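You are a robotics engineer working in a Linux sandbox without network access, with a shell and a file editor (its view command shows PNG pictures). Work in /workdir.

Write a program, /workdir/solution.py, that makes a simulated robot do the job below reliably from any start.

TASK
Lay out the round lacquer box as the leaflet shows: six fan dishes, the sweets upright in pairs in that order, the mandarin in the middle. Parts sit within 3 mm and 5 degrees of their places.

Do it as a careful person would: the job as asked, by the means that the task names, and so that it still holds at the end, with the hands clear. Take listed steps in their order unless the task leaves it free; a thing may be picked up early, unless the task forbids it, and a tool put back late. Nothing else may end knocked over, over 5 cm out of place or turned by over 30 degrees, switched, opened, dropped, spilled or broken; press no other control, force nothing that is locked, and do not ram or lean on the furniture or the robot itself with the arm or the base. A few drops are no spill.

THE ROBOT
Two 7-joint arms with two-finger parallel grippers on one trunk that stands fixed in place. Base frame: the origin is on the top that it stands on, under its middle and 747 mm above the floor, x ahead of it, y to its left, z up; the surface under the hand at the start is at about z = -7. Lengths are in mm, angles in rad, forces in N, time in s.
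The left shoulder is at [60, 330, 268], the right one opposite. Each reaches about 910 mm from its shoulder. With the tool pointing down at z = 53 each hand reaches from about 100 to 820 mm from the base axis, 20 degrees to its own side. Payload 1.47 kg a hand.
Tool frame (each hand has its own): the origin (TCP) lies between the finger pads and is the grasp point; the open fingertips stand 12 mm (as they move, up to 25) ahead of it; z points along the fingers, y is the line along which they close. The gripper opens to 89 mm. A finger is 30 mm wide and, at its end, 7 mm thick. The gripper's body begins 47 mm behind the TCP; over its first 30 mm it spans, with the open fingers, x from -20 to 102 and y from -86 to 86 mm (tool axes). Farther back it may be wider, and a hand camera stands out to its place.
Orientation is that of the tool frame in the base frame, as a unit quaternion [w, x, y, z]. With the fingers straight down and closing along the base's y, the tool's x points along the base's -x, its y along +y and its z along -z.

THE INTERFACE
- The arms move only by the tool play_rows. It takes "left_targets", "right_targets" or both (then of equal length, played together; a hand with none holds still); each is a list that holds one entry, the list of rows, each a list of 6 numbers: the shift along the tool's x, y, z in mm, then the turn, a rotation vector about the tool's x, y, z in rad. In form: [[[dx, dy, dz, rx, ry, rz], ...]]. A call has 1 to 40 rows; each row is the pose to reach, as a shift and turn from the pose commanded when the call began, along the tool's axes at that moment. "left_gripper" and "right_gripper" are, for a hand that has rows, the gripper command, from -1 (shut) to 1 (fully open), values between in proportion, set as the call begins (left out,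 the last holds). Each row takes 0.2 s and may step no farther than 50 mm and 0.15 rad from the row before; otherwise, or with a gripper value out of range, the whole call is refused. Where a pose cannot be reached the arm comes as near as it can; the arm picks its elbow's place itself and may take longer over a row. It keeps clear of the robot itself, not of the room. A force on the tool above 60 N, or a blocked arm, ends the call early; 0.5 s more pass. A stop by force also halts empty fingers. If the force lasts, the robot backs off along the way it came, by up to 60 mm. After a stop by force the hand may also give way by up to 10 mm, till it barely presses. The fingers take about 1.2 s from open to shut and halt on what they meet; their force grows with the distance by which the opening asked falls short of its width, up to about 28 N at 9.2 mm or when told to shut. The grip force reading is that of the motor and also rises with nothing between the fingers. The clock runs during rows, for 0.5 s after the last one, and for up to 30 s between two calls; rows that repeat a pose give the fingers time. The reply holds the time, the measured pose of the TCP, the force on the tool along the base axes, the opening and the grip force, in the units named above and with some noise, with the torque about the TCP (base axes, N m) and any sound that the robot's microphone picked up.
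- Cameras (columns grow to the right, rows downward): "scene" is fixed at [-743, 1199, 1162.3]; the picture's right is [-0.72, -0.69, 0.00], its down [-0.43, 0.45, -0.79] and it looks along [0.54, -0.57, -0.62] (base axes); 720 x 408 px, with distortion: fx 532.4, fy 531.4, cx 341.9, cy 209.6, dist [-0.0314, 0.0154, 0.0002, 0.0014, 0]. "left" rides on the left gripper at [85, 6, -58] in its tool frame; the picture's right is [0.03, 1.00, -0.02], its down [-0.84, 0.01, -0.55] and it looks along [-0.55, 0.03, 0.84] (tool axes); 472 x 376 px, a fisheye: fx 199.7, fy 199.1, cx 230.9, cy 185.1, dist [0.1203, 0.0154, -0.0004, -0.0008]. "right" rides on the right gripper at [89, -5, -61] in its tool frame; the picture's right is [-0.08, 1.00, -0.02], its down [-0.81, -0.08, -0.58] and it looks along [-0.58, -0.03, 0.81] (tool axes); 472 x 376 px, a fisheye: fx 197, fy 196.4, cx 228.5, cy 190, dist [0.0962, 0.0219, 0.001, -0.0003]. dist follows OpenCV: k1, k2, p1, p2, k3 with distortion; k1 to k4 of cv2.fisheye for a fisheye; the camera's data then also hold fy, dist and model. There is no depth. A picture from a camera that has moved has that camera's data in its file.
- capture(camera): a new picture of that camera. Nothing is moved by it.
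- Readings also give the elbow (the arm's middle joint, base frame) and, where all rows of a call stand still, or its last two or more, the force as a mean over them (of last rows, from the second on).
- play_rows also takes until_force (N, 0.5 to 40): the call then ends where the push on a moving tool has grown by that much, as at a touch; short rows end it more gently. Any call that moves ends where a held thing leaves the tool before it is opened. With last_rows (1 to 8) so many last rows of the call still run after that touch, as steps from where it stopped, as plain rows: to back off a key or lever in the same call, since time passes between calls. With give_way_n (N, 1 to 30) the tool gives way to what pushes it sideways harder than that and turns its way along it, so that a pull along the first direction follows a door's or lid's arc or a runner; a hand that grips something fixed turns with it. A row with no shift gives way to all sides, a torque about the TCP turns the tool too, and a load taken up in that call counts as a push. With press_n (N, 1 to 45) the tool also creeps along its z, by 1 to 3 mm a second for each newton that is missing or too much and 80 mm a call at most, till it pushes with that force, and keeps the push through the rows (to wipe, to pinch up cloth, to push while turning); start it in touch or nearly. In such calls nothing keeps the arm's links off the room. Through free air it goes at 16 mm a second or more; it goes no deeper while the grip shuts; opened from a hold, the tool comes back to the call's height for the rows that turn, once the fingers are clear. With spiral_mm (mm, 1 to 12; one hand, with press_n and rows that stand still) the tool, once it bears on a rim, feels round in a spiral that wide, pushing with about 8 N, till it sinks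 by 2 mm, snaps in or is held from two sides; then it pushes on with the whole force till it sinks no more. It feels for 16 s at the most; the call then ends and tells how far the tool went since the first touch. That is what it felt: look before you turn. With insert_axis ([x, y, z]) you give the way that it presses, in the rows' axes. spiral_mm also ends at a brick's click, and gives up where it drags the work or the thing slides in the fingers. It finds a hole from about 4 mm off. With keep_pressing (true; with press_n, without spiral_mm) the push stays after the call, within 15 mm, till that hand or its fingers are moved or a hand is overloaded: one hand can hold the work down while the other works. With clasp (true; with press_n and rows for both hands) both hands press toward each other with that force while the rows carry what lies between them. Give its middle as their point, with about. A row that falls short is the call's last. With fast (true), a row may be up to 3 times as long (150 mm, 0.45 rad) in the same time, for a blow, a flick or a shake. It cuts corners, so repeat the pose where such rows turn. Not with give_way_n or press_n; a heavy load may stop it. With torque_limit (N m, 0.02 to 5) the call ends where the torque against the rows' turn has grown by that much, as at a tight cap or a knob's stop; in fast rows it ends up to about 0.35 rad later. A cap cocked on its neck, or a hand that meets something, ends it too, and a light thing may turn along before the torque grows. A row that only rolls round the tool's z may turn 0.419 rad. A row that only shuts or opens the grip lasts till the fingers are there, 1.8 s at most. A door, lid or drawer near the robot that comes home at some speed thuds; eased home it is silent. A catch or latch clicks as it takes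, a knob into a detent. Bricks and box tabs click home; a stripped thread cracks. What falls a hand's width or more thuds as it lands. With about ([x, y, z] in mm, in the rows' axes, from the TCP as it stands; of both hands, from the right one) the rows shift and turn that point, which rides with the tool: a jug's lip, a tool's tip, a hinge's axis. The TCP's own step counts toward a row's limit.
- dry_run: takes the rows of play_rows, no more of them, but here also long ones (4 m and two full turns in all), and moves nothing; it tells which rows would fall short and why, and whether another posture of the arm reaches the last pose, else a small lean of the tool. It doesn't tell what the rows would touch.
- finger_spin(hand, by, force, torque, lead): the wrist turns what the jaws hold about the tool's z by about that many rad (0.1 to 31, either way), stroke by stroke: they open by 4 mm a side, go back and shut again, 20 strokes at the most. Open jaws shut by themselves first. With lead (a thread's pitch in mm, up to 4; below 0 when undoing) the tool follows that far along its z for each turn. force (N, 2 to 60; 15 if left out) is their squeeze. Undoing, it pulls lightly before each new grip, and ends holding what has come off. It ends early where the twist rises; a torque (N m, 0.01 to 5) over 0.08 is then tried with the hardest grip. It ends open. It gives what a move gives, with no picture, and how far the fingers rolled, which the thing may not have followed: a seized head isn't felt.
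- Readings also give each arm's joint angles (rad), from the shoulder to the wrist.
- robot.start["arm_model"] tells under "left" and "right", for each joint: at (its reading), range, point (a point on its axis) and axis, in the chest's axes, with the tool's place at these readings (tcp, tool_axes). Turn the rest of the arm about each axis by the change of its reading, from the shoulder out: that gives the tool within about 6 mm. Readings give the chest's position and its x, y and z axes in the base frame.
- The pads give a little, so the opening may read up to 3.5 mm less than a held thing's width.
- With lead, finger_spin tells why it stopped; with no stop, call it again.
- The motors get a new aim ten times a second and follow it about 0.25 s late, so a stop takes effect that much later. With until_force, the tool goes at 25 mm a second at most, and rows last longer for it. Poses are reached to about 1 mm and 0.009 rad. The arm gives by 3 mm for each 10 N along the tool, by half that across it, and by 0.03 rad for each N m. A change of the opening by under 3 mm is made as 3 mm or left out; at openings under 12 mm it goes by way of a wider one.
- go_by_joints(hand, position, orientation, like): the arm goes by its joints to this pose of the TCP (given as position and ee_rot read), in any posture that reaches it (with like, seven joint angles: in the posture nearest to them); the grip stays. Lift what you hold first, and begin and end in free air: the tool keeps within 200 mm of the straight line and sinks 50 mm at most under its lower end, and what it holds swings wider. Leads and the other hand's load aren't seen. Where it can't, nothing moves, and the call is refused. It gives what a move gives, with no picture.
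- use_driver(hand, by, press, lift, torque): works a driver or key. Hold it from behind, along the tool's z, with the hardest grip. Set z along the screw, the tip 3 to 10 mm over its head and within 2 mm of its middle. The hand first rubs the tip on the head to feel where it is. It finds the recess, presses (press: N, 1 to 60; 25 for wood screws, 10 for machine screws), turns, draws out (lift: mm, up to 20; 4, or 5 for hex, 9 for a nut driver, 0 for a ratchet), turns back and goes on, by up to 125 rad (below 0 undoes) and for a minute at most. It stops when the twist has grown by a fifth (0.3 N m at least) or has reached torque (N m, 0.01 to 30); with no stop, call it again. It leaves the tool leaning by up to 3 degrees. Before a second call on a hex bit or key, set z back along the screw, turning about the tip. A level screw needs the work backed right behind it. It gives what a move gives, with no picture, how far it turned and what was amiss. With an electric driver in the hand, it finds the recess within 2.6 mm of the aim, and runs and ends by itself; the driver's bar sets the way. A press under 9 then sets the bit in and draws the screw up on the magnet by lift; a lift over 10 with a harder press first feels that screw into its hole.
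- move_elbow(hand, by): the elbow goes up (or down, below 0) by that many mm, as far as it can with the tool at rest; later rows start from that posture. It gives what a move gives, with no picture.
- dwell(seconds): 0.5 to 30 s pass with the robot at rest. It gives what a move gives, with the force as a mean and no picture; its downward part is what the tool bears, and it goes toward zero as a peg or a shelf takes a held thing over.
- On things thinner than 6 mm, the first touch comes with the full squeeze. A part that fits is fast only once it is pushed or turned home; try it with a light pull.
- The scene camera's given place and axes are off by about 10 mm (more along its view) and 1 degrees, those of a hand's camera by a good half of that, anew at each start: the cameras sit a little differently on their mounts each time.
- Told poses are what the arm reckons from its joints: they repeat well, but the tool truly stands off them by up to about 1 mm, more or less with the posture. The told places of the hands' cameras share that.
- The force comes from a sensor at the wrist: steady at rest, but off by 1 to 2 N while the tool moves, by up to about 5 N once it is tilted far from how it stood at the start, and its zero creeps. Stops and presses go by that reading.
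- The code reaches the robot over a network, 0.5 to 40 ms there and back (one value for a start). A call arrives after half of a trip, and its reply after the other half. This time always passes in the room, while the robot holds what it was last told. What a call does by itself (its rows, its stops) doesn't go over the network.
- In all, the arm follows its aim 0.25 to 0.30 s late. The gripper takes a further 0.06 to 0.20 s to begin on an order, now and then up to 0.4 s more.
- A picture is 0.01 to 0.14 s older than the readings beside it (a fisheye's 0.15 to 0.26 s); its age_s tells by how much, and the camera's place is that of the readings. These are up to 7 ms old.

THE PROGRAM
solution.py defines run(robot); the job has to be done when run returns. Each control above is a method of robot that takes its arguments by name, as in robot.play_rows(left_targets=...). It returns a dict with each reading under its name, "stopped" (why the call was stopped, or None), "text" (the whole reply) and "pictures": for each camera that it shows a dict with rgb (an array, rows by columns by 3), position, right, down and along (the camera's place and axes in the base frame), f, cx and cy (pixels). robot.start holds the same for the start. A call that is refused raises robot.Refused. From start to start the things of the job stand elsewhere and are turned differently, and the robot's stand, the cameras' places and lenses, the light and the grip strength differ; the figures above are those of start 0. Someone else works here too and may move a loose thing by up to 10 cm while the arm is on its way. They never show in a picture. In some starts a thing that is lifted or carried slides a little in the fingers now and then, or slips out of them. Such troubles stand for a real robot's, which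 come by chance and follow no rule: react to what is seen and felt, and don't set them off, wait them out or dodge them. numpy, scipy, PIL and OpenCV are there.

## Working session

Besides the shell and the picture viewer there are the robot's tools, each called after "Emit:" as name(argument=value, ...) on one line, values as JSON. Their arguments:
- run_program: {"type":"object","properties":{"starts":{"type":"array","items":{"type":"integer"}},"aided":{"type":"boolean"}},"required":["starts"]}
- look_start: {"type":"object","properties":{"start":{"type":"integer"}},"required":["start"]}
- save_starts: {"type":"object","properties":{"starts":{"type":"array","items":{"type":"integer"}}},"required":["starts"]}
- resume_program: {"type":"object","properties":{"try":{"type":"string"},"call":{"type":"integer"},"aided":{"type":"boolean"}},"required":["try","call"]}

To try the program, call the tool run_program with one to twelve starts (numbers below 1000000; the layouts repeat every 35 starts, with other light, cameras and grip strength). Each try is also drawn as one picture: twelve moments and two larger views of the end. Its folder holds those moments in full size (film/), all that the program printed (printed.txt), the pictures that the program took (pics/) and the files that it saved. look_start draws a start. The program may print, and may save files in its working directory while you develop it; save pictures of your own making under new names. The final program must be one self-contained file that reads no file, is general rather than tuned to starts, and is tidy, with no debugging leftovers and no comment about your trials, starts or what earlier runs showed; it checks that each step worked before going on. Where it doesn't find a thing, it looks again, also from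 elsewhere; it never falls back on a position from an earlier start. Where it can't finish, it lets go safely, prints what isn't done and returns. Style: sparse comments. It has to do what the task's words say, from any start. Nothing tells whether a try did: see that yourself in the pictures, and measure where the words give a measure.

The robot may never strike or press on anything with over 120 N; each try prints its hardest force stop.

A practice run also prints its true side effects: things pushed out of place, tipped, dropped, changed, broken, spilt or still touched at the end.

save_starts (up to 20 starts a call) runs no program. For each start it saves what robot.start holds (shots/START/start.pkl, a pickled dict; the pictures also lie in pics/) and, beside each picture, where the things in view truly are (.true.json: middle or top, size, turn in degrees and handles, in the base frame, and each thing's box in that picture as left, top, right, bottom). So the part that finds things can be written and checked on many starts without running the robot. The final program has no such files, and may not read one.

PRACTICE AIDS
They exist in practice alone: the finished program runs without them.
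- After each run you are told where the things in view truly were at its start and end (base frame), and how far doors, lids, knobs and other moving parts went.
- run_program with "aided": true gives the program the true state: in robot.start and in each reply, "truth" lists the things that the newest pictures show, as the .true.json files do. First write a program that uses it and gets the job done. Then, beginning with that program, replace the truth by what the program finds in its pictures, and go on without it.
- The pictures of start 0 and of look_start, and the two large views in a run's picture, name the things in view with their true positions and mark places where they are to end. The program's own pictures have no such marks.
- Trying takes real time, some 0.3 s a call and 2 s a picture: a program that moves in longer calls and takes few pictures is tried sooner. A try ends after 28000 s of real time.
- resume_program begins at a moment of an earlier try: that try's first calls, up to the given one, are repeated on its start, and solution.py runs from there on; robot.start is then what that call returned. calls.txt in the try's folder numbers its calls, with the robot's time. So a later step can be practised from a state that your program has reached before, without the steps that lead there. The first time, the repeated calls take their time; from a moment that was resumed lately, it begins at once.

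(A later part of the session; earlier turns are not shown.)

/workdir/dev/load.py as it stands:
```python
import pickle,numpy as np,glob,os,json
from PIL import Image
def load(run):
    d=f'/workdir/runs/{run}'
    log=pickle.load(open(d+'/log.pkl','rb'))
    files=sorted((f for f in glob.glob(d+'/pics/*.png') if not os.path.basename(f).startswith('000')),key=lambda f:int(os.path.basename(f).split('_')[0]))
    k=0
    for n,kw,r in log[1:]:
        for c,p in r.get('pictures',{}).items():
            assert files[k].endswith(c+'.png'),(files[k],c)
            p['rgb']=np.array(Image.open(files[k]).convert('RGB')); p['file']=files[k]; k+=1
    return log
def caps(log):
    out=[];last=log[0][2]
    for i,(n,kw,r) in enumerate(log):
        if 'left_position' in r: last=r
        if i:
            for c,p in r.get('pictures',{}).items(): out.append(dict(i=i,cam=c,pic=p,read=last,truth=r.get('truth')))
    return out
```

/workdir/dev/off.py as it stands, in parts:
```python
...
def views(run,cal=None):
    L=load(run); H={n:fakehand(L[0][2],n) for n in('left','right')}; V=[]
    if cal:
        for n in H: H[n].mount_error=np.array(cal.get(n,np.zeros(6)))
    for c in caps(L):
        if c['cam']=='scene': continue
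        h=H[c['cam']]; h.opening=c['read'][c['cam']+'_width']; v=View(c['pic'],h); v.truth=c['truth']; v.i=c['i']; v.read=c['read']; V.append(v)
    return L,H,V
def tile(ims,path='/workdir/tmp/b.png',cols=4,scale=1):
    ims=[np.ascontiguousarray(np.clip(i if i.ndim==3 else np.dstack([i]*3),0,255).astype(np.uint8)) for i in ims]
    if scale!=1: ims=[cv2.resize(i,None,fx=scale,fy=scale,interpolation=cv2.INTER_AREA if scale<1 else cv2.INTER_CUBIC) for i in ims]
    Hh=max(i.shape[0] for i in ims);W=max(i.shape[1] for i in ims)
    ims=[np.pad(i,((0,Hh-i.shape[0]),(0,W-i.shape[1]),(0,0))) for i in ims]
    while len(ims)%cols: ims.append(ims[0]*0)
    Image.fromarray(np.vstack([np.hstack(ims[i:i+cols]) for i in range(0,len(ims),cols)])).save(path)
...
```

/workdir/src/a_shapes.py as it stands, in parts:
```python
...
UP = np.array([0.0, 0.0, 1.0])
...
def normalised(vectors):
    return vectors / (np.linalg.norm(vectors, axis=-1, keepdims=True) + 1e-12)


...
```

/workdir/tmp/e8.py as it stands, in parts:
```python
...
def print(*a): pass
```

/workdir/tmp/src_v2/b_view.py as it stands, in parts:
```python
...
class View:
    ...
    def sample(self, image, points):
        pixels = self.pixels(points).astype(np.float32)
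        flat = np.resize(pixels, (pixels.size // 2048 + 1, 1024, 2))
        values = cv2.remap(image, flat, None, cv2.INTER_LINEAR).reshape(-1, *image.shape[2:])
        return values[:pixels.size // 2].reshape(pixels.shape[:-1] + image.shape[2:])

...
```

```bash
cd /workdir && cat src/h_*.py
```

```text
class Job:
    def __init__(self, robot):
        self.robot = robot
        self.troubles = Trouble, robot.Refused
        self.hands = [Hand(robot, "right"), Hand(robot, "left")]
        self.scene = Scene()
        self.planner = Planner(self.scene, self.hands)
        self.hand = self.hands[0]
        self.holding = None
        self.hints, self.box_lost = {}, False

    def use(self, hand):
        """Only one hand works at a time; the other waits out of the way."""
        if hand is not self.hand:
            self.go(self.hand.rest)
        self.hand = hand
        if hand.contorted:
            self.straighten()

    def straighten(self):
        self.go(self.hand.overhead(-0.5, 360))
        with suppress(self.robot.Refused):
            self.hand.straighten()

    def go(self, goal):
        self.hand.follow(self.planner.approach(self.hand, goal))

    def open_to(self, opening):
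        """The jaws do not move by less than 3 mm, so small changes go by way of a wider opening."""
        change = opening - self.hand.opening
        if 0.8 < change < 3 and opening < FULLY_OPEN:
            self.hand.settle_at(opening + 5)
        if not -1.5 < change < 0.8:
            self.hand.open_to(opening)

    # Looking

    def look_from(self, poses, costs, opening=FULLY_OPEN):
        """A picture from the cheapest of these poses that the hand reaches."""
        hand, refused = self.hand, []
        for _ in range(10):
            pose = poses[np.argmin(costs + self.planner.misgiving(hand, poses, refused, 3.0))]
            if hand.out_of_reach(self.planner.approach(hand, pose) + [raised(pose, 15)]) is None:
                self.go(pose)
                self.open_to(opening)
                return hand.look()
            refused.append((hand, pose, 4.0))
        raise Trouble("no viewpoint is in reach")

    def inspect(self, at, height, turn=0.0):
        """Two pictures from over a place, with the wrist rolled in between."""
        options = {hand: self.planner.viewpoints(hand, at, height, turn) for hand in self.hands}
        self.use(min(options, key=lambda hand: np.sort(options[hand][1])[:6].mean() + 0.5 * (hand is not self.hand)))
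        poses, costs = options[self.hand]
        return [self.look_from(poses, costs + weight * np.abs(np.abs(poses[:, 3] - self.hand.pose[3]) - apart))
                for apart, weight in ((0.0, 0.1), (2.0, 2.0))]

    def survey(self, turn):
        """Pictures of the whole table from high up."""
        views = []
        for hand in self.hands:
            self.use(hand)
            self.go(hand.rest)
            self.open_to(FULLY_OPEN)
            for outward, radius in ((0.1 + turn, 400), (-0.85 + turn, 400), (-1.1 + turn, 240), (1.1, 400)):
                hand.follow([hand.overhead(outward, radius)])
                views.append(hand.look())
        return views

    def calibrate(self, hand):
        """Find how the hand's camera sits by looking at the box all round, and the table's height by touch."""
        self.use(hand)
        box = self.scene.box
        views = [self.look_from(*self.planner.stands(hand, np.array([[*box.at[:2], *stand]])))
                 for stand in ((180, 2.8, 0.25), (100, 0.8, 0), (100, 2.3, 0), (100, 3.9, 0), (100, 5.5, 0), (170, 4.6, 0.3))]
        for scale in (1.0, 1.06, 0.94):
            at = find_box(views, scale)
            error, box, _ = fit_mount(views, np.zeros(6), Box(box.at if at is None else at, -np.pi / 2, scale), 6, (18, 12, 8, 4))
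            box.yaw = box_yaw(views, box)
            error, box, share = fit_mount(views, error, box, 6, (3, 2))
            if share > 0.7:
                break
        else:
            raise Trouble("the box could not be measured")
        hand.table = self.feel_table(box)
        hand.mount_error, box, _ = fit_mount(views, error, replace(box, at=box.at * [1, 1, 0]), 0.02, (3, 2, 2))
        self.scene.box = replace(box, yaw=wrapped(box.yaw + np.pi / 2, SIXTH) - np.pi / 2)

    def feel_table(self, box):
        """The table's height in the base frame, from a light touch on the floor of the box."""
        hand, opening = self.hand, 16.0
        reach = BOX_FLOOR * box.scale + tip_ahead(opening)
        places = [box.place(key) for key in PLACES["mandarin"] + PLACES["dish"]]
        poses = np.array([[*place.at + tip_ahead(opening) * UP, np.pi, 0] for place in places])
        for touch in poses[np.argsort(self.planner.risk(hand, poses, opening) + (np.arange(7) > 0))]:
            if hand.out_of_reach(self.planner.approach(hand, raised(touch, 70)) + [raised(touch, -6)]) is None:
                break
        else:
            return self.hands[0].table
        self.go(raised(touch, 70))
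        self.open_to(opening)
        hand.follow([raised(touch, 26)])
        if hand.lower(raised(touch, 4), 3.0) < 2:
            hand.lower(raised(touch, -6), 0.6)
        table = hand.position[2] - reach
        hand.follow([raised(touch, 70)])
        if abs(table - hand.table - box.at[2]) > 4.5:
            raise Trouble("the box was not felt where it was seen")
        return table

    def prepare(self, attempt):
        scene, views = self.scene, self.survey(0.07 * attempt)
        at = find_box(views)
        if at is None:
            raise Trouble("the box was not found")
        scene.box, scene.tray, scene.things = Box(at, -np.pi / 2, 1.0), None, []
        for hand in self.hands:
            hand.wood = wood_chroma([view for view in views if view.hand is hand], scene.box)
        scene.tray = find_tray(views, scene.box)
        scene.room = Room(views, scene.covered)
        self.hands.sort(key=lambda hand: span(at - hand.base))
        for hand in self.hands:
            self.calibrate(hand)
        for view in views:
            view.correct(view.hand.mount_error)
        self.map_table(views if span(scene.box.at - at) < 15 else self.survey(0.0))

    def find_box(self, at, turn=0.0):
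        views = self.inspect(at, 210, turn)
        if not self.scene.locate_box(views):
            raise Trouble("the box was lost from sight")
        self.box_lost = False
        return views

    def map_table(self, views, turn=0.0):
        """Find the tray, all loose parts and the room around them."""
        scene, at = self.scene, find_box(views, self.scene.box.scale)
        if at is not None and span(at - scene.box.at) > 15:
            self.find_box(at, turn)
        scene.tray = find_tray(views, scene.box) or scene.tray
        if scene.tray is None:
            raise Trouble("the tray was not found")
        for kind in ("dish", "mandarin"):
            scene.detect(views, kind, scene.box.at, 650)
        scene.room = Room(views, scene.covered)
        scene.detect(self.inspect(scene.tray.at, 240, turn), SWEETS[0], scene.tray.at, 170)

    def search(self, kind, attempt):
        """Look for a part where it may have got to, then over the whole table."""
        scene, unseen = self.scene, self.scene.unseen([kind])
        for at in self.hints.pop(kind, []):
            scene.detect(self.inspect(at, 220 + 5 * (attempt % 5), attempt), kind, at, 150)
            if len(scene.unseen([kind])) < len(unseen):
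                return
        views = self.survey(0.07 * (attempt % 4))
        self.map_table(views, attempt)
        if len(scene.unseen([kind])) >= len(unseen):
            scene.detect(views, kind, scene.box.at, 800)

    def lose(self, thing, *places):
        self.scene.things.remove(thing)
        self.hints[thing.kind] = places

    def follow_box(self, views, held=()):
        if not self.scene.track_box(views, held):
            self.box_lost = True
            raise Trouble("the box is not where it was")

    def measure(self, thing, near, opening):
        """Measure a part and its neighbours from straight above, with the hand near a pose. False if it is gone."""
        scene, hand, views = self.scene, self.hand, []
        poses, costs = self.planner.viewpoints(hand, thing.at, 175, hand.yaw(near))
        for wish in (hand.effort(poses, near) / 8, 2 * np.abs(np.abs(poses[:, 3] - near[3]) - 1.6)):
            views.append(self.look_from(poses, costs + wish, opening))
            if span(thing.at - scene.box.at) < BOX_RADIUS:
                self.follow_box(views)
            for other in sorted(scene.parts(thing.at, thing, 65), key=lambda other: other.kind != "dish"):
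                scene.track(views, other)
            if scene.track(views, thing):
                return True
        return False

    # Moving things

    def choose(self, moves):
        """The cheapest of the moves that the arm can make."""
        refused = []
        for _ in range(min(len(moves), 16)):
            move = min(moves, key=lambda m: m.cost + np.sum(self.planner.misgiving(m.hand, np.array([m.pick, m.put]), refused)))
            moves.remove(move)
            self.use(move.hand)
            short = move.hand.out_of_reach(self.planner.whole_way(move))
            if short is None:
                return move
            refused.append((move.hand, move.end_near(short), 6.0))
        self.planner.failed = self.planner.failed + refused if refused else []
        self.straighten()
        raise Trouble("no grasp is in reach")

    def close_in(self, thing, near, opening):
        if not self.measure(thing, near, opening):
            self.lose(thing, thing.at)
            raise Trouble(f"the {thing.kind} is not where it was")

    def reach_down(self, move, pose, opening):
        """Bring the fingers down beside a part."""
        self.go(raised(pose, 35))
        self.open_to(opening)
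        if self.hand.lower(pose, 2.0) > 2.5:
            self.lose(move.thing, move.thing.at)
            raise Trouble(f"the fingers met something beside the {move.thing.kind}")

    def take(self, move):
        """Look at the part and grip it. False if the move has to be planned anew."""
        hand, thing, grasp, was = move.hand, move.thing, move.grasp, replace(move.thing)
        self.close_in(thing, move.pick, move.opening)
        yaw = hand.yaw(move.pick) + thing.yaw - was.yaw
        (pick,), (opening,), (cost,) = self.planner.picks(hand, thing, grasp, np.array([yaw]))
        if span(thing.at - was.at) > 8 or abs(pick[3] - move.pick[3]) > 0.2 or cost > move.cost + 2:
            return False
        self.reach_down(move, pick, opening)
        hand.settle_at(grasp.tight)
        astray = turned(pick[:3] + hand.table * UP - hand.position, -yaw) * [1, 0, 1]
        self.holding = replace(move, pick=pick, grasp=replace(grasp, offset=grasp.offset + astray))
        if not -7 < hand.opening - grasp.width < 3 or thing.kind == "dish" and not hand.clamps:
            raise Trouble(f"the {thing.kind} is not squarely in the fingers")
        return True

    def carry(self, move):
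        """Bring the part over its target. Returns the move as it now has to end."""
        planner, hand, thing, grasp, target = self.planner, move.hand, move.thing, move.grasp, move.target
        hand.follow(planner.carry_route(hand, thing, grasp, hand.pose, move.put), 30.0)
        if target.place is not None:
            self.follow_box([hand.look()], [grasp.held(thing, hand.pose[:3], hand.yaw(hand.pose))])
            target = self.scene.target(target.place)
        puts, costs = planner.puts(hand, thing, grasp, target)
        put = puts[np.argmin(costs + 10 * (puts[:, 3] - move.put[3]) ** 2)]
        hand.follow([at_height(put, hand.pose[2])], 15.0)
        return replace(move, target=target, put=put)

    def seat(self, move, asides, slack):
        """Lower a part till it bears, trying a little aside where it or a finger catches on an edge."""
        hand = self.hand
        above = hand.lower(raised(move.put, 16), 3.0) + 16
        for aside in [[0, 0]] + asides if above < 24 else []:
            goal = move.put + np.r_[turned(np.r_[aside, 0], move.target.yaw), 0, 0]
            if any(aside):
                hand.follow([raised(hand.pose, 3), raised(goal, above + 3)], 5.0)
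            above = hand.lower(raised(goal, -2), 1.2) - 2
            if move.thing.kind == "dish" and not hand.clamps:
                raise Trouble("the dish has slipped out")
            if above < slack:
                return
        raise Trouble(f"the {move.thing.kind} does not go into its place")

    def release_in_dish(self, grasp, scale):
        """Open far enough to free a sweet, but not so far that the dish hangs on the backs of the fingers."""
        hand, room = self.hand, (DISH_OUTER - DISH_INNER - 2 * DISH_WALL) * scale - 2 * PLATE_THICK - 1.1
        hand.move(at_height(hand.pose, hand.position[2] - hand.table + 1.3), 2.0)
        for _ in range(3):
            hand.settle_at(grasp.loose)
            if grasp.width < hand.opening < room:
                return
            hand.settle_at(min(grasp.tight, hand.opening - 3))
        hand.settle_at(grasp.loose)

    def set_down(self, move):
        hand, thing, grasp, place = move.hand, move.thing, move.grasp, move.target.place
        if not place:
            self.seat(move, [], 10)
        elif thing.kind == "dish":
            self.seat(move, [[0, 1.3], [0, -1.3], [1.2, 0], [-1.2, 0]], 3.5)
        else:
            self.seat(move, [[-0.9, -0.9 * place[1]], [0.9, -0.9 * place[1]]], 4.5)
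        if place and thing.kind != "dish":
            self.release_in_dish(grasp, thing.scale)
        else:
            hand.settle_at(grasp.loose + 1)
        self.holding, left = None, grasp.held(thing, hand.pose[:3], hand.yaw(hand.pose))
        thing.at, thing.yaw, thing.place = np.r_[left.at[:2], move.target.at[2]], left.yaw, place
        hand.move(raised(hand.pose, 14), 4.0)
        hand.follow([raised(move.put, HOVER)])

    def transfer(self, move):
        thing = move.thing
        if self.take(move):
            origin = thing.at
            self.set_down(self.carry(self.holding))
            if not self.measure(thing, self.hand.pose, self.hand.opening):
                self.planner.left_behind.append(origin)
                self.lose(thing, origin, thing.at)
                raise Trouble(f"the {thing.kind} has not arrived")

    def push(self, move):
        hand, sweet, was = move.hand, move.thing, move.thing.at
        self.close_in(sweet, move.pick, move.opening)
        target = self.scene.target(sweet.place)
        start, end, rest = self.planner.push_poses(hand, sweet, move.grasp, target, hand.yaw(move.pick))
        if span(sweet.at - was) < 3 and rest < self.miss(sweet.place) - 0.2:
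            self.reach_down(move, start, move.opening)
            if hand.move(end, 1.2):
                hand.move(end, 1.2)
            hand.move(raised(hand.between(end, start, 1.5 / span(end - start))[0], 12), 4.0)
            hand.follow([raised(end, HOVER)])
            sweet.at = move.grasp.held(sweet, end[:3], hand.yaw(end)).at
            self.close_in(sweet, move.pick, move.opening)

    def miss(self, key):
        """How far the part at a place is off, in mm; a dish's turn counts 3 mm to 5 degrees."""
        thing, target = self.scene.placed(key), self.scene.target(key)
        turn = np.degrees(abs(wrapped(thing.yaw - target.yaw))) if thing.kind == "dish" else 0
        return max(span(thing.at - target.at), 0.6 * turn)

    def let_go(self):
        """Put whatever may be held back where it came from, or else down, and draw the hand up."""
        hand, move, self.holding = self.hand, self.holding, None
        if move:
            self.lose(move.thing, move.thing.at, hand.pose[:3])
            if hand.clamps or move.thing.kind != "dish":
                with suppress(*self.troubles):
                    if span(hand.pose - move.pick) > 3:
                        hand.follow(self.planner.carry_route(hand, move.thing, move.grasp, hand.pose, move.pick), 30.0)
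                hand.lower(at_height(hand.pose, move.pick[2]), 1.5)
            hand.settle_at(max(move.grasp.loose, hand.opening + 3))
        hand.move(at_height(hand.pose, max(hand.pose[2], 90)), 15.0)

    def wrong(self, kind, slack):
        """The places that need work. Each correction of a part makes the next one less worth while."""
        tolerance = max(slack, 2.2 if kind == "dish" else 1.6 if kind == "mandarin" else 1.2)
        return [key for key in PLACES[kind] if not self.scene.placed(key)
                or self.miss(key) > tolerance + 0.35 * self.scene.placed(key).corrections]

    def step(self, kind, keys, attempt):
        """One move towards having parts of this kind at these places."""
        scene, planner = self.scene, self.planner
        if self.box_lost:
            self.find_box(scene.box.at, attempt)
        askew = next((scene.placed(key) for key in keys if scene.placed(key)), None)
        if kind in self.hints or not askew and not scene.loose(kind):
            return self.search(kind, attempt)
        if askew:
            askew.corrections += 1
            moves = planner.pushes(askew, scene.target(askew.place)) if kind in SWEETS else []
            if not moves and kind in SWEETS and self.miss(askew.place) < 2.7:
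                return self.measure(askew, self.hand.pose, self.hand.opening)
            moves = moves or planner.plan([askew], [scene.target(askew.place)])
        else:
            moves = planner.plan(scene.loose(kind), [scene.target(key) for key in keys])
        move = self.choose(moves)
        try:
            return self.push(move) if move.is_push else self.transfer(move)
        except self.troubles:
            planner.failed.append((move.hand, move.end_near(move.hand.pose), 3.0))
            raise

    def succeeds(self, action, *arguments):
        try:
            action(*arguments)
            return True
        except self.troubles as trouble:
            print(f"Trying again: {trouble}")
            self.let_go()
            return False

    def fill(self, kind, slack=0.0):
        """Work until all places of this kind hold their part."""
        for attempt in range(14 + 3 * len(PLACES[kind])):
            if self.wrong(kind, slack):
                self.succeeds(self.step, kind, self.wrong(kind, slack), attempt)
        if not all(map(self.scene.placed, PLACES[kind])):
            raise Trouble(f"a {kind} could not be placed")

    def review(self):
        """Look over the whole box, then closely at each part that seems to be off."""
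        scene, views = self.scene, self.find_box(self.scene.box.at)
        placed = sorted((thing for thing in scene.things if thing.place is not None), key=lambda thing: len(thing.place))
        for thing in [thing for thing in placed if not scene.track(views, thing) or self.miss(thing.place) > 2]:
            thing.corrections = 0
            self.succeeds(self.close_in, thing, self.hand.pose, FULLY_OPEN)

    def lay_out(self):
        for hand in self.hands:
            hand.follow([at_height(hand.pose, HIGH), hand.rest])
        if not any(self.succeeds(self.prepare, attempt) for attempt in range(5)):
            raise Trouble("the set was not found")
        for kind in PLACES:
            self.fill(kind)
        self.succeeds(self.review)
        for kind in PLACES:
            self.fill(kind, slack=2.5)


def run(robot):
    job = Job(robot)
    try:
        job.lay_out()
    except job.troubles as trouble:
        print(f"Giving up: {trouble}")
    with suppress(*job.troubles):
        job.let_go()
        job.go(job.hand.rest)
    for kind, keys in PLACES.items():
        wrong = [key for key in keys if not job.scene.placed(key) or job.miss(key) > 3]
        if wrong:
            print(f"Not done: {kind}, {len(wrong)} of {len(keys)} not in place")
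```

```bash
cd /workdir && cat dev/rec.py dev/off.py tmp/ed.py dev/kin0.py; ls runs/027_start4 runs/027_start4/pics; cat tmp/e8.py
```

```text
# ---- development recorder (not part of the final program) ----
import pickle as _pickle, traceback as _tb, time as _time
np.set_printoptions(precision=1, suppress=True, linewidth=200)
_NOTES = []
class _Rec:
    def __init__(s, robot):
        s._r = robot; s.start = robot.start; s.Refused = robot.Refused; s.log = [('start', {}, robot.start)]; s.pics = 0; s.real = 0
    def __getattr__(s, name):
        f = getattr(s._r, name)
        def call(**k):
            t = _time.time()
            try: r = f(**k)
            except s._r.Refused as e:
                s.log.append((name, k, {'refused': str(e)})); raise
            s.real += _time.time() - t
            s.pics += len(r.get('pictures', {})); s.log.append((name, k, r)); return r
        return call
def _note(*a): _NOTES.append(f'{len(_REC.log)-1}/p{_REC.pics} ' + ' '.join(f'{x:.2f}' if isinstance(x, float) else str(x) for x in a))
def _true(kind, at, hand, now=False):
    T = next((r['truth'] for n, k, r in _REC.log[::-1] if (now or n == 'capture') and r.get('truth')), [])
    T = [t for t in T if kind.split()[0] in t['name'] and 'centre' in t]
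    if not T: return None
    t = min(T, key=lambda t: span(np.array(t['centre']) - at)); p = np.r_[t['centre'][:2], t['foot_top_z'][0] - hand.table]; y = np.radians(t['yaw'])
    if kind == 'dish': y += np.pi / 2; p = p + 2.85 * t['size'][0] / 106.4 * unit(y)
    return p, y, t['tilt']
def _err(th, hand):
    kind = getattr(th, 'kind', 'lacquer'); t = _true(kind, th.at, hand)
    if t is None or kind != 'lacquer' and span(t[0] - th.at) > 25: return ''
    y = f' {np.degrees(wrapped(th.yaw - t[1], SIXTH if kind == "lacquer" else 2 * np.pi)):.1f}deg' if kind in ('dish', 'lacquer') else ''
    return f'E{th.at - t[0]}{y}' + (f' TILT{t[2]}' if t[2] else '')
def _wrap(owner, name, after):
    f = owner[name] if isinstance(owner, dict) else getattr(owner, name)
    def g(*a, **k):
        r = f(*a, **k); after(r, *a, **k); return r
    owner.__setitem__(name, g) if isinstance(owner, dict) else setattr(owner, name, g)
_S = {}
_wrap(globals(), 'fit_outline', lambda r, *a, **k: _S.update(share=float(r[1])))
_wrap(globals(), 'fit_dish', lambda r, *a, **k: _S.update(col='', fit=r[0]))
_wrap(globals(), 'fit_round', lambda r, *a, **k: _S.update(fit=replace(r[0])))
_wrap(globals(), 'colour_misfit', lambda r, *a, **k: _S.update(col=float(r)))
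_wrap(globals(), 'fit_mount', lambda r, v, *a, **k: _note('mount', v[0].hand.name, r[0][:3], np.degrees(r[0][3:]), _err(r[1], v[0].hand), f's{r[1].scale:.4f}', float(r[2]), 'table', float(v[0].hand.table)))
_wrap(Scene, 'track', lambda r, s, v, t: _note(' track', t.kind[:5], bool(r), _S['share'], _S['col'], _S['con'], _err(t, v[0].hand)))
_wrap(Scene, 'track_box', lambda r, s, v, *a: _note(' box', bool(r), _S['share'], _err(s.box, v[0].hand)))
_wrap(Scene, 'detect', lambda r, s, v, kind, *a: _note('detect', kind, a, 'unseen', ''.join(k[0] for k in s.unseen(PLACES)), [f'{t.kind[0]}{t.belief:.2f}{_err(t, v[0].hand) or t.at}' for t in s.things if t.place is None and (t.kind == kind or kind in SWEETS and t.kind in SWEETS)]))
def _inh(r, s, m):
    h = m.hand; yaw = h.yaw(h.pose); x = m.grasp.held(m.thing, h.position - h.table * UP, yaw); tr = _true(m.thing.kind, x.at, h, True)
    _note(' held', tr and span(tr[0] - x.at) < 20 and (turned(tr[0] - x.at, -yaw), tr[2]))
_wrap(Job, 'carry', _inh)
_wrap(Hand, 'lower', lambda r, h, *a: _note(' lower', float(r), h.force, _REC.log[-1][2]['stopped'] and _REC.log[-1][2]['stopped'][:30]))
_wrap(Hand, 'move', lambda r, h, *a, **k: r and not k and _note(' STOP', r, h.force))
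_wrap(Hand, 'out_of_reach', lambda r, h, p: r is not None and _note(' dry', r, _REC.log[-1][2]['text'][:150]))
_wrap(Hand, 'settle_at', lambda r, h, o: _note(' grip', float(o), h.opening, _REC.log[-1][2][h.name + '_finger_force']))
_wrap(Hand, 'straighten', lambda r, h: _note(' straighten', h.joints))
_wrap(Job, 'choose', lambda m, *a: _note('PUSH' if m.is_push else 'PLAN', m.thing.kind[:5], m.hand.name, float(m.cost), m.pick, m.target.place, m.put, m.grasp.offset, float(m.opening)))
def _rel(s, t, at=None): g = s.scene.target(t.place); return turned((t.at if at is None else at) - g.at, -g.yaw)[:2]
_wrap(Job, 'measure', lambda r, s, t, *a: t.place is not None and _note(' MISS', t.kind[:5], t.place, bool(r), _rel(s, t), _err(t, s.hand)))
_wrap(globals(), 'contrast', lambda r, *a, **k: _S.update(con=float(r)))
_D = dict(hand=[], track=[], box=[], detect=[], views=[])
def _d(t): return None if t is None else dict(vars(t), cls=type(t).__name__, at=t.at.copy())
def _before(owner, n, fn):
    f = getattr(owner, n)
    def g(*a, **k):
        e = fn(*a, **k); r = f(*a, **k); e and e(r); return r
    setattr(owner, n, g)
def _tr(s, V, t, *a):
    _S.update(col='', con='')
    e = dict(v=[v.k for v in V], was=_d(t), past=[_d(b) for b in s.bodies(t.at, t, 130)], true=_true(t.kind, t.at, V[0].hand), white=s.white, box=_d(s.box), id=id(t)); _D['track'].append(e)
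    return lambda r: e.update(now=_d(t), ok=r)
def _bx(s, V, held=()):
    e = dict(v=[v.k for v in V], was=_d(s.box), things=[_d(b) for b in s.parts(s.box.at)], held=[_d(h) for h in held], true=_true('lacquer', s.box.at, V[0].hand)); _D['box'].append(e)
    return lambda r: e.update(now=_d(s.box), ok=r)
_before(Scene, 'track', _tr); _before(Scene, 'track_box', _bx)
_before(Scene, 'detect', lambda s, V, kind, around, reach: _D['detect'].append(dict(v=[v.k for v in V], kind=kind, around=around, reach=reach, box=_d(s.box), things=[_d(t) for t in s.things], white=s.white, past=[_d(s.tray)])))
def _lk(r, h): r.k = len(_D['views']); _D['views'].append(dict(i=len(_REC.log) - 1, hand=h.name, opening=r.opening))
_wrap(Hand, 'look', _lk)
_JOB = []
_wrap(Job, '__init__', lambda r, s, robot: _JOB.insert(0, s))
def _score():
    J = _JOB[0]; S = J.scene; b = _true('lacquer', S.box.at, J.hand); out = []
    B = b and Box(b[0], S.box.yaw + wrapped(b[1] - S.box.yaw, SIXTH), S.box.scale)
    for kind, keys in PLACES.items():
        out.append(kind[0])
        for key in keys:
            t = B and _true(kind, B.place(key).at, J.hand); e = t and span(t[0] - B.place(key).at)
            out.append((f'{J.miss(key):.1f}' if S.placed(key) else '-') + (f'/{e:.1f}' + (f'T{t[2]}' if t[2] else '') if t and e < 25 else ''))
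    return ' '.join(out)
_print = print
def print(*a):
    _note('PRINT', *a); _S['n'] = _S.get('n', 0) + 1
    if _S['n'] < 7 or not a[0].startswith('Trying'): _print(a[0].replace('Trying again: ', '')[-700:])
_run = run
def run(robot):
    global _REC
    _REC = rec = _Rec(robot); t = _time.time(); _NOTES.clear(); _S.clear(); [v.clear() for v in _D.values()]
    try: _run(rec)
    except Exception:
        print(_tb.format_exc()[-900:])
    finally:
        try: _print(_score())
        except Exception: _print(_tb.format_exc()[-300:])
        _print(f'calls {len(rec.log)} pics {rec.pics} real {_time.time() - t:.0f} s, robot {rec.real:.0f} s')
        if type(robot).__name__ != 'Replay':
            for n, k, r in rec.log[1:]:
                for p in r.get('pictures', {}).values(): p['rgb'] = None
            _D['hands'] = {h.name: {k: getattr(h, k) for k in ('name', 'mount', 'mount_error', 'table', 'wood', 'base', 'side')} for h in _JOB[0].hands}
            _pickle.dump(_D, open('data.pkl', 'wb'))
            _pickle.dump(rec.log, open('log.pkl', 'wb')); open('notes.txt', 'w').write('\n'.join(_NOTES) + '\n')
# offline harness: loads src modules and builds Views from logs
import sys,glob,pickle,types; sys.path.insert(0,'/workdir/dev')
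from load import *
from PIL import Image
for _f in sorted(glob.glob('/workdir/src/*.py')): exec(compile(open(_f).read(),_f,'exec'),globals())
np.set_printoptions(precision=2,suppress=True,linewidth=190)
def fakehand(start,name):
    q=start[name+'_ee_rot']; R=Rotation.from_quat([*q[1:],q[0]]).as_matrix(); p,A=camera_place(start['pictures'][name])
    return types.SimpleNamespace(name=name,mount=(R.T@(p-start[name+'_position']),R.T@A),mount_error=np.zeros(6),opening=88.7,base=np.array([60,330 if name=='left' else -330,0.]),wood=np.zeros(2),table=-5.0)
def views(run,cal=None):
    L=load(run); H={n:fakehand(L[0][2],n) for n in('left','right')}; V=[]
    if cal:
        for n in H: H[n].mount_error=np.array(cal.get(n,np.zeros(6)))
    for c in caps(L):
        if c['cam']=='scene': continue
        h=H[c['cam']]; h.opening=c['read'][c['cam']+'_width']; v=View(c['pic'],h); v.truth=c['truth']; v.i=c['i']; v.read=c['read']; V.append(v)
    return L,H,V
def tile(ims,path='/workdir/tmp/b.png',cols=4,scale=1):
    ims=[np.ascontiguousarray(np.clip(i if i.ndim==3 else np.dstack([i]*3),0,255).astype(np.uint8)) for i in ims]
    if scale!=1: ims=[cv2.resize(i,None,fx=scale,fy=scale,interpolation=cv2.INTER_AREA if scale<1 else cv2.INTER_CUBIC) for i in ims]
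    Hh=max(i.shape[0] for i in ims);W=max(i.shape[1] for i in ims)
    ims=[np.pad(i,((0,Hh-i.shape[0]),(0,W-i.shape[1]),(0,0))) for i in ims]
    while len(ims)%cols: ims.append(ims[0]*0)
    Image.fromarray(np.vstack([np.hstack(ims[i:i+cols]) for i in range(0,len(ims),cols)])).save(path)
def cal011(s):
    c=pickle.load(open('/workdir/tmp/cal.pkl','rb')); return {n:c[s,n][:6] for n in('left','right') if (s,n) in c}
def setup011(s):
    c=pickle.load(open('/workdir/tmp/cal2.pkl','rb')); L,H,V=views(f'011_start{s}',{n:c[s,n][:6] for n in('left','right') if (s,n) in c})
    x=c.get((s,'left'),c[s,'right']); B=Box(x[6:9],x[9],x[10])
    for n in H: H[n].wood=wood_chroma([v for v in V if v.hand.name==n],B)
    S=[v for n in H for v in [w for w in V if w.hand.name==n][:3]]
    return L,H,V,S,B
def truths(V,key):
    out=[]
    for v in V:
        for t in v.truth or []:
            if any(k in t['name'] for k in key) and 'centre' in t and not any(o['name']==t['name'] and np.hypot(*(np.array(o['centre'])-t['centre'])[:2])<5 for o in out): out.append(t)
    return out
def dish_truth(t):
    s=t['size'][0]/106.4; yaw=np.radians(t['yaw']+90); return Thing('dish',np.r_[t['centre'][:2],t['foot_top_z'][0]]+(DISH_MIDDLE-79.3)*s*unit(yaw),yaw)
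def obj(d):
    if d is None: return None
    d=dict(d); return globals()[d.pop('cls')](**d)
def dataset(name):
    D=pickle.load(open(f'/workdir/data/{name}.pkl' if os.path.exists(f'/workdir/data/{name}.pkl') else f'/workdir/runs/{name}/data.pkl','rb')); L=load(name); H={n:types.SimpleNamespace(**h) for n,h in D['hands'].items()}; V=[]
    for v in D['views']:
        h=H[v['hand']]; h.opening=v['opening']; r=L[v['i']][2]; w=View(r['pictures'][h.name],h); w.truth=r.get('truth'); w.i=v['i']; V.append(w)
    for k in('hand','track','box','detect'):
        for e in D[k]:
            e['n']=e['v'][0]+1; e['v']=[V[i] for i in e['v']]
            for f in('was','now','box'):
                if f in e: e[f]=obj(e[f])
            for f in('past','things','held'):
                if f in e: e[f]=[obj(x) for x in e[f]]
        D[k]=[types.SimpleNamespace(**e) for e in D[k]]
    D['views']=V; D['log']=L; D['hands']=H
    return types.SimpleNamespace(**D)
def overlay(v,pts,crop=None,zoom=3,colors=((0,255,0),(255,0,255),(0,200,255)),mask=True):
    im=v.rgb*(0.6+0.4*v.unhidden[...,None]) if mask else v.rgb
    im=cv2.resize(im,None,fx=zoom,fy=zoom,interpolation=cv2.INTER_CUBIC); P=[]
    for p,c in zip(pts,colors):
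        q=(v.pixels(p)+0.5)*zoom-0.5; P.append(q)
        for x,y in q: cv2.circle(im,(int(round(x)),int(round(y))),1,c,-1)
    if crop:
        c=(P[0].min(0)+P[0].max(0))/2; w,h=crop if isinstance(crop,tuple) else (crop,crop)
        im=cv2.getRectSubPix(np.clip(im,0,255).astype(np.uint8),(w,h),(float(c[0]),float(c[1])))
    return im
def sil(t,v): return t.at+silhouette(t,v)[0] if t.kind!='dish' else t.at+t.scale*turned(RIM_POINTS,t.yaw)
def runs(*a): return sorted(f for x in a for f in os.listdir('/workdir/runs') if f==x or f.startswith(x) and '_' not in x)
def sub(f,a,b,n=1):
    f='/workdir/src/'+[x for x in __import__('os').listdir('/workdir/src') if x.startswith(f+'_')][0] if len(f)==1 else f
    s=open(f).read(); assert a in s,(f,a); open(f,'w').write(s.replace(a,b) if n==0 else s.replace(a,b,n))
def cut(f,a,b,new):
    f='/workdir/src/'+[x for x in __import__('os').listdir('/workdir/src') if x.startswith(f+'_')][0] if len(f)==1 else f
    s=open(f).read(); i=s.index(a); j=s.index(b,i+1) if b else len(s); open(f,'w').write(s[:i]+new+s[j:])
import numpy as np
from scipy.spatial.transform import Rotation as Rot
class Kin:
    def __init__(s,start,h):
        m=start['arm_model'][h]; s.at=np.array(m['at']); s.rng=np.array(m['range'])
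        o=np.array(start['chest position']); 
        s.pt=np.array(m['point'])+o; s.ax=np.array(m['axis']); s.ax/=np.linalg.norm(s.ax,axis=1)[:,None]
        s.tcp=np.array(m['tcp'])+o; s.R=np.array(m['tool_axes']).T
    def fk(s,q):
        R=np.eye(3);t=np.zeros(3);P=[];A=[]
        for i in range(7):
            P.append(R@s.pt[i]+t);A.append(R@s.ax[i])
            Q=Rot.from_rotvec(s.ax[i]*(q[i]-s.at[i])).as_matrix()
            t=t+R@(s.pt[i]-Q@s.pt[i]);R=R@Q
        return R@s.tcp+t,R@s.R,np.array(P),np.array(A)
    def ik(s,p,R,q,n=100):
        q=np.array(q,float)
        for _ in range(n):
            a,B,P,A=s.fk(q)
            e=np.r_[(p-a)/300,Rot.from_matrix(R@B.T).as_rotvec()]
            if np.linalg.norm(e)<1e-4: return q,True
            J=np.vstack([np.cross(A,a-P).T/300,A.T])
            d=J.T@np.linalg.solve(J@J.T+1e-4*np.eye(6),e)
            q=np.clip(q+d*min(1,0.3/abs(d).max()),s.rng[:,0],s.rng[:,1])
        return q,False
runs/027_start4:
calls.txt
data.pkl
film
film.png
log.pkl
notes.txt
pics
printed.txt
solution.py

runs/027_start4/pics:
000_left.json
000_left.png
000_right.json
000_right.png
000_scene.json
000_scene.png
015_left.json
015_left.png
019_left.json
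019_left.png
022_left.json
022_left.png
026_left.json
026_left.png
030_left.json
030_left.png
def _lay(self):
    for hand in self.hands: hand.follow([at_height(hand.pose, HIGH), hand.rest])
    h = self.hand = self.hands[1]
    P = lambda x, y, z, t: h.poses(np.array([x, y, z], float), np.array(0.1), t)
    h.follow([P(480, 52, 250, -0.5), P(490, 52, 180, -1.05)])
    for p in ((535, 52, 122), (538, 45, 110), (536, 60, 100), (570, 52, 175), (560, 150, 200)):
        h.follow([P(*p, -1.05)], 10.0); h.wait(); h.look()
    h.follow([P(480, 52, 250, -0.5)]); h.follow([at_height(h.pose, HIGH), h.rest])
Job.lay_out = _lay
def _score(): return ''
def print(*a): pass
```

```bash
cd /workdir && cat > tmp/l1.py <<'E'
import sys; sys.path.insert(0,'/workdir/dev')
from off import *
L,H,V=views('027_start4')
print([t for t in V[0].truth if 'leaf' in t['name'] or 'card' in t['name'] or 'stand' in t['name']])
c=np.array([527,50,36.]); n=normalised(np.array([-0.89,-0.09,0.45])); r=normalised(np.cross(UP,n)); u=np.cross(n,r)
g=np.arange(-30,30,0.1)
G=c+g[None,:,None]*r-g[:,None,None]*u
tile([v.sample(v.rgb,G) for v in V[:3]],cols=3)
E
python tmp/l1.py
```

```text
[]
```

View /workdir/tmp/b.png

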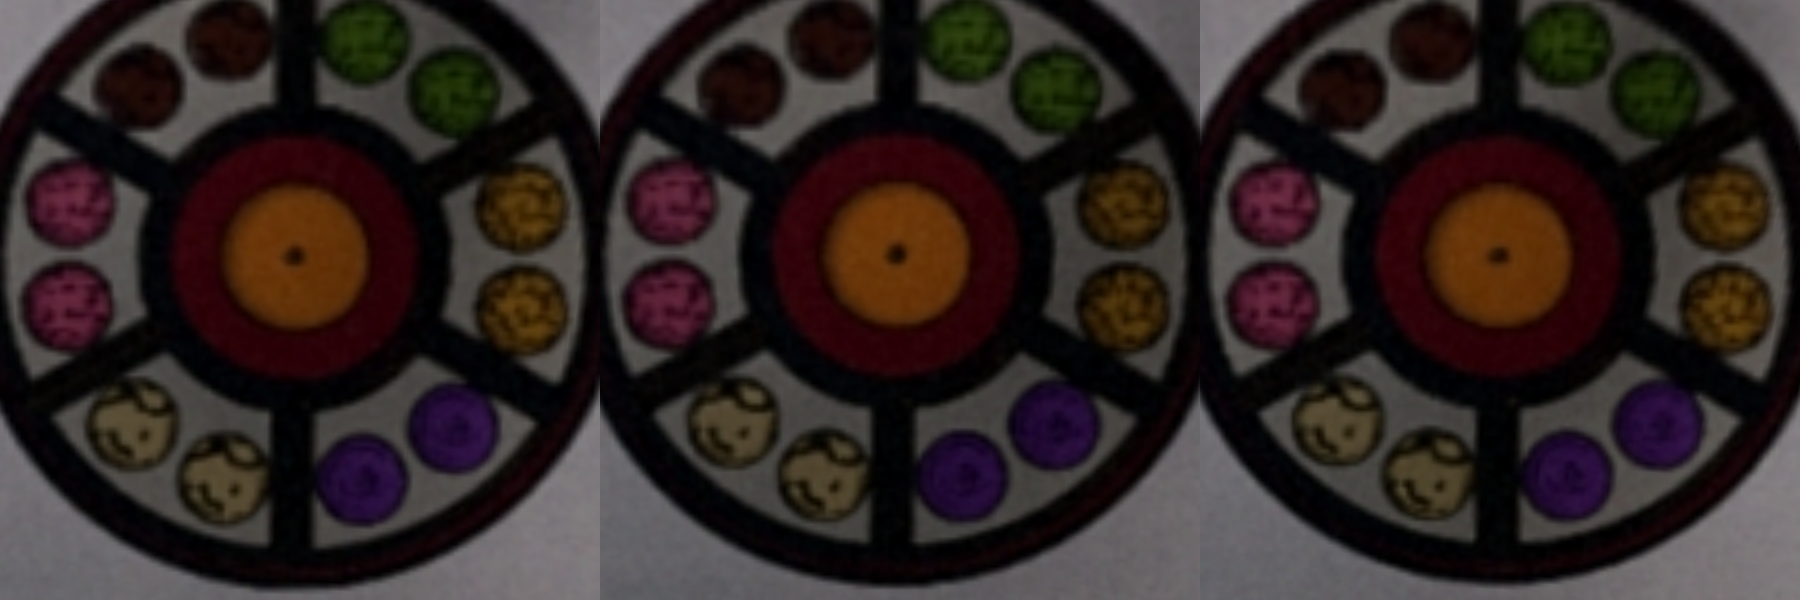

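```bash
cd /workdir && cat > tmp/l1.py <<'E'
import sys; sys.path.insert(0,'/workdir/dev')
from off import *
L,H,V=views('027_start4')
c=np.array([527,50,36.]); n=normalised(np.array([-0.89,-0.09,0.45])); r=normalised(np.cross(UP,n)); u=np.cross(n,r)
c=c+4.5*u-0.3*r
g=np.arange(-40,40,0.08)
G=c+g[None,:,None]*r-g[:,None,None]*u
im=V[1].sample(V[1].rgb,G)
im=np.clip(255*(im/140)**0.7,0,255).astype(np.uint8)
pickle.dump(im,open('/workdir/tmp/leaf.pkl','wb'))
tile([im],cols=1)
E
python tmp/l1.py
```

```text
(no output)
```

View /workdir/tmp/b.png

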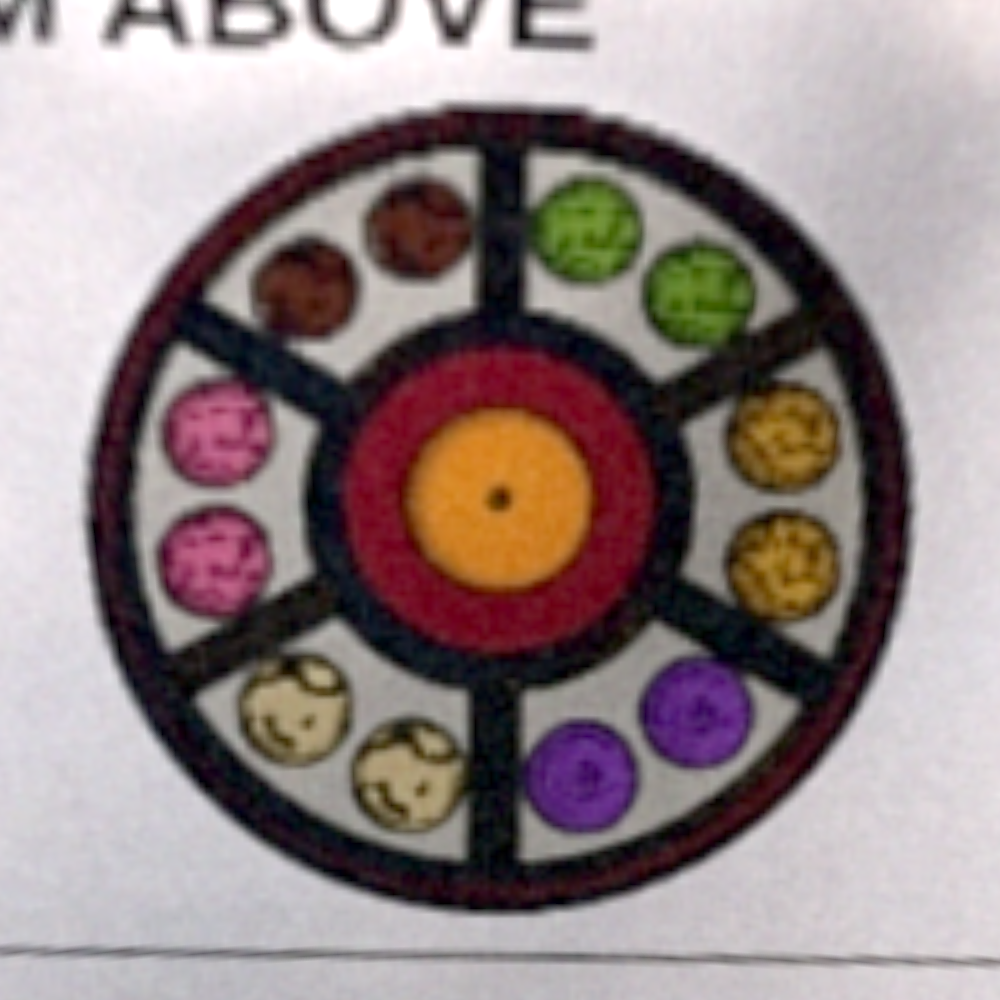

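```bash
cd /workdir && ./mk && grep -n "PLAN\|PRINT\|STOP\|PUSH" runs/025_start24/notes.txt | sed -E 's/ +/ /g' | cut -c1-200 | head -60
```

```text
1848 solution.py
14:93/p22 PLAN dish right 2.73 [ 309.8 -111.2 38.2 0.8 0.3] (5,) [ 203.1 -401.6 45.9 5.9 0.3] [ -3.6 -1.1 -38.2] 72.85
18:106/p23 STOP stopped in row 8 (right hand): the held thing left the tool; the commanded pose is now the measured one [-0.1 0.4 0. ]
19:106/p23 STOP stopped in row 8 (right hand): the held thing left the tool; the commanded pose is now the measured one [-0.1 0.4 0. ]
20:106/p23 PRINT Trying again: stopped in row 8 (right hand): the held thing left the tool; the commanded pose is now the measured one
23:117/p25 PLAN dish right 2.44 [ 307.1 -108.3 38.2 3.6 0.3] (5,) [ 203.1 -401.6 45.9 5.9 0.3] [ -3.6 -1.1 -38.2] 72.85
37:152/p28 PLAN dish left 0.45 [156.8 56.4 34.3 5.7 0. ] (3,) [ 250.6 -270.6 41.4 4.6 0. ] [ 0. -1.1 -34.3] 72.85
49:176/p31 PLAN dish left 0.54 [318.5 19.5 34.3 1.9 0. ] (2,) [ 324.2 -299. 42. 3.4 0. ] [ 0. -1.1 -34.3] 72.85
61:203/p34 PLAN dish right 0.66 [454.6 -8.5 34.3 0.8 0. ] (0,) [ 275.9 -427.2 41.9 3.7 0. ] [ 0. 1.1 -34.3] 72.85
73:231/p37 PLAN dish right 0.86 [592.7 -85.7 34.3 4.5 0. ] (1,) [ 335.8 -377.3 40.9 1.4 0. ] [ 0. -1.1 -34.3] 72.85
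87:264/p40 PLAN dish left 10.32 [ 106. -129.2 30.5 4.4 0. ] None [ 116. -153.1 30.5 4.6 0. ] [ 0. -1.1 -30.5] 72.85
99:297/p42 PLAN dish left 10.13 [ 115.7 -154. 30.5 1.5 0. ] None [ 176. -177.1 30.5 1.3 0. ] [ 0. 1.1 -30.5] 72.85
109:321/p44 PLAN dish left 9.53 [ 175.9 -178.2 30.4 1.3 0. ] None [ 176. -153.1 30.5 1.3 0. ] [ 0. 1.1 -30.5] 72.85
113:331/p45 STOP stopped in row 4 (left hand): the held thing left the tool; the commanded pose is now the measured one [ 0.1 -0.8 0.3]
114:331/p45 PRINT Trying again: stopped in row 4 (left hand): the held thing left the tool; the commanded pose is now the measured one
118:343/p47 PLAN dish left 9.62 [ 177. -157.1 30.5 4.5 0. ] None [ 176. -105.1 30.5 4.5 0. ] [ 0. -1.1 -30.5] 72.85
128:370/p49 PLAN dish right 9.59 [ 176.4 -104.9 30.4 2.1 0. ] None [ 116. -105.1 30.5 1.8 0. ] [ 0. -1.1 -30.5] 72.85
136:390/p50 STOP the arm fell short [ 0. 1. -0.3]
137:390/p50 PRINT Trying again: the arm fell short
138:395/p50 PLAN dish left 8.32 [ 119.6 -105.1 38.2 1.4 0.3] (4,) [ 190. -316.9 44.7 2.6 0.3] [ -3.6 1.1 -38.2] 72.85
140:401/p51 STOP the arm fell short [-1.1 -0.6 -0.2]
141:401/p51 PRINT Trying again: the arm fell short
143:406/p51 PLAN dish left 10.04 [ 114.8 -106.1 30.5 1.4 0. ] None [ 92. -129.1 30.5 1.5 0. ] [ 0. 1.1 -30.5] 72.85
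145:411/p52 STOP the arm fell short [-1. -0.5 -0.2]
146:411/p52 PRINT Trying again: the arm fell short
147:415/p52 PLAN dish right 9.54 [ 115. -106. 30.4 4.9 0. ] None [ 176. -141.1 30.5 5.3 0. ] [ 0. 1.1 -30.5] 72.85
158:442/p54 PLAN dish right 9.51 [ 176. -140.6 30.4 5.3 0. ] None [ 164. -117.1 30.5 5.2 0. ] [ 0. 1.1 -30.5] 72.85
168:468/p56 PLAN dish right 9.52 [ 167.5 -117. 39. 5.2 0.7] (4,) [ 190. -317. 45.6 1.1 0.7] [ -3.5 1.1 -39. ] 72.85
172:481/p57 STOP the arm fell short [-0.5 1. -1. ]
173:481/p57 STOP the arm fell short [-0.5 1. -1. ]
174:481/p57 PRINT Trying again: the arm fell short
179:498/p59 PLAN dish right 9.53 [ 163.7 -118.3 30.5 5.2 0. ] None [164. -93.1 30.5 5.1 0. ] [ 0. 1.1 -30.5] 72.85
189:524/p61 PLAN dish right 9.55 [163.8 -92.7 30.4 5.1 0. ] None [152.5 -68.9 30.5 5.6 0. ] [ 0. 1.1 -30.5] 72.85
199:551/p63 PLAN dish right 9.43 [153. -68.8 30.4 5.6 0. ] None [128.5 -32.9 30.5 5.5 0. ] [ 0. 1.1 -30.5] 72.85
209:577/p65 PLAN dish right 9.47 [128.6 -32.4 30.4 5.5 0. ] None [176.5 27.1 30.5 5.6 0. ] [ 0. 1.1 -30.5] 72.85
219:606/p67 PLAN dish right 9.50 [176.7 27.6 30.4 5.6 0. ] None [212.5 3.1 30.5 5.7 0. ] [ 0. 1.1 -30.5] 72.85
229:633/p69 PLAN dish right 9.47 [212.4 2.6 30.4 5.7 0. ] None [176.5 27.1 30.5 5.6 0. ] [ 0. 1.1 -30.5] 72.85
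239:661/p71 PLAN dish right 9.50 [176.2 26.9 30.4 5.6 0. ] None [200.5 -8.9 30.5 5.6 0. ] [ 0. 1.1 -30.5] 72.85
249:688/p73 PLAN dish right 9.50 [200.2 -8.9 30.4 5.6 0. ] None [224.5 -44.9 30.5 5.8 0. ] [ 0. 1.1 -30.5] 72.85
259:714/p75 PLAN dish right 9.47 [224.4 -44.2 30.4 5.8 0. ] None [212.5 -20.9 30.5 5.7 0. ] [ 0. 1.1 -30.5] 72.85
269:740/p77 PLAN dish right 9.47 [213.1 -20.8 30.4 5.7 0. ] None [188.5 15.1 30.5 5.6 0. ] [ 0. 1.1 -30.5] 72.85
279:767/p79 PLAN dish right 9.49 [188.2 15.1 30.4 5.6 0. ] None [200.5 -8.9 30.5 5.6 0. ] [ 0. 1.1 -30.5] 72.85
289:794/p81 PLAN dish right 9.50 [200.4 -9. 30.4 5.6 0. ] None [224.5 -44.9 30.5 5.8 0. ] [ 0. 1.1 -30.5] 72.85
299:820/p83 PLAN dish right 9.47 [225.4 -44.5 30.4 5.8 0. ] None [200.5 -8.9 30.5 5.6 0. ] [ 0. 1.1 -30.5] 72.85
308:841/p85 PRINT Giving up: a dish could not be placed
309:844/p85 PRINT Not done: dish, 1 of 6 not in place
310:844/p85 PRINT Not done: sesame ball, 2 of 2 not in place
311:844/p85 PRINT Not done: green tea ball, 2 of 2 not in place
312:844/p85 PRINT Not done: cocoa cookie, 2 of 2 not in place
313:844/p85 PRINT Not done: rose coconut ball, 2 of 2 not in place
314:844/p85 PRINT Not done: almond cookie, 2 of 2 not in place
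315:844/p85 PRINT Not done: taro swirl puff, 2 of 2 not in place
316:844/p85 PRINT Not done: mandarin, 1 of 1 not in place
```

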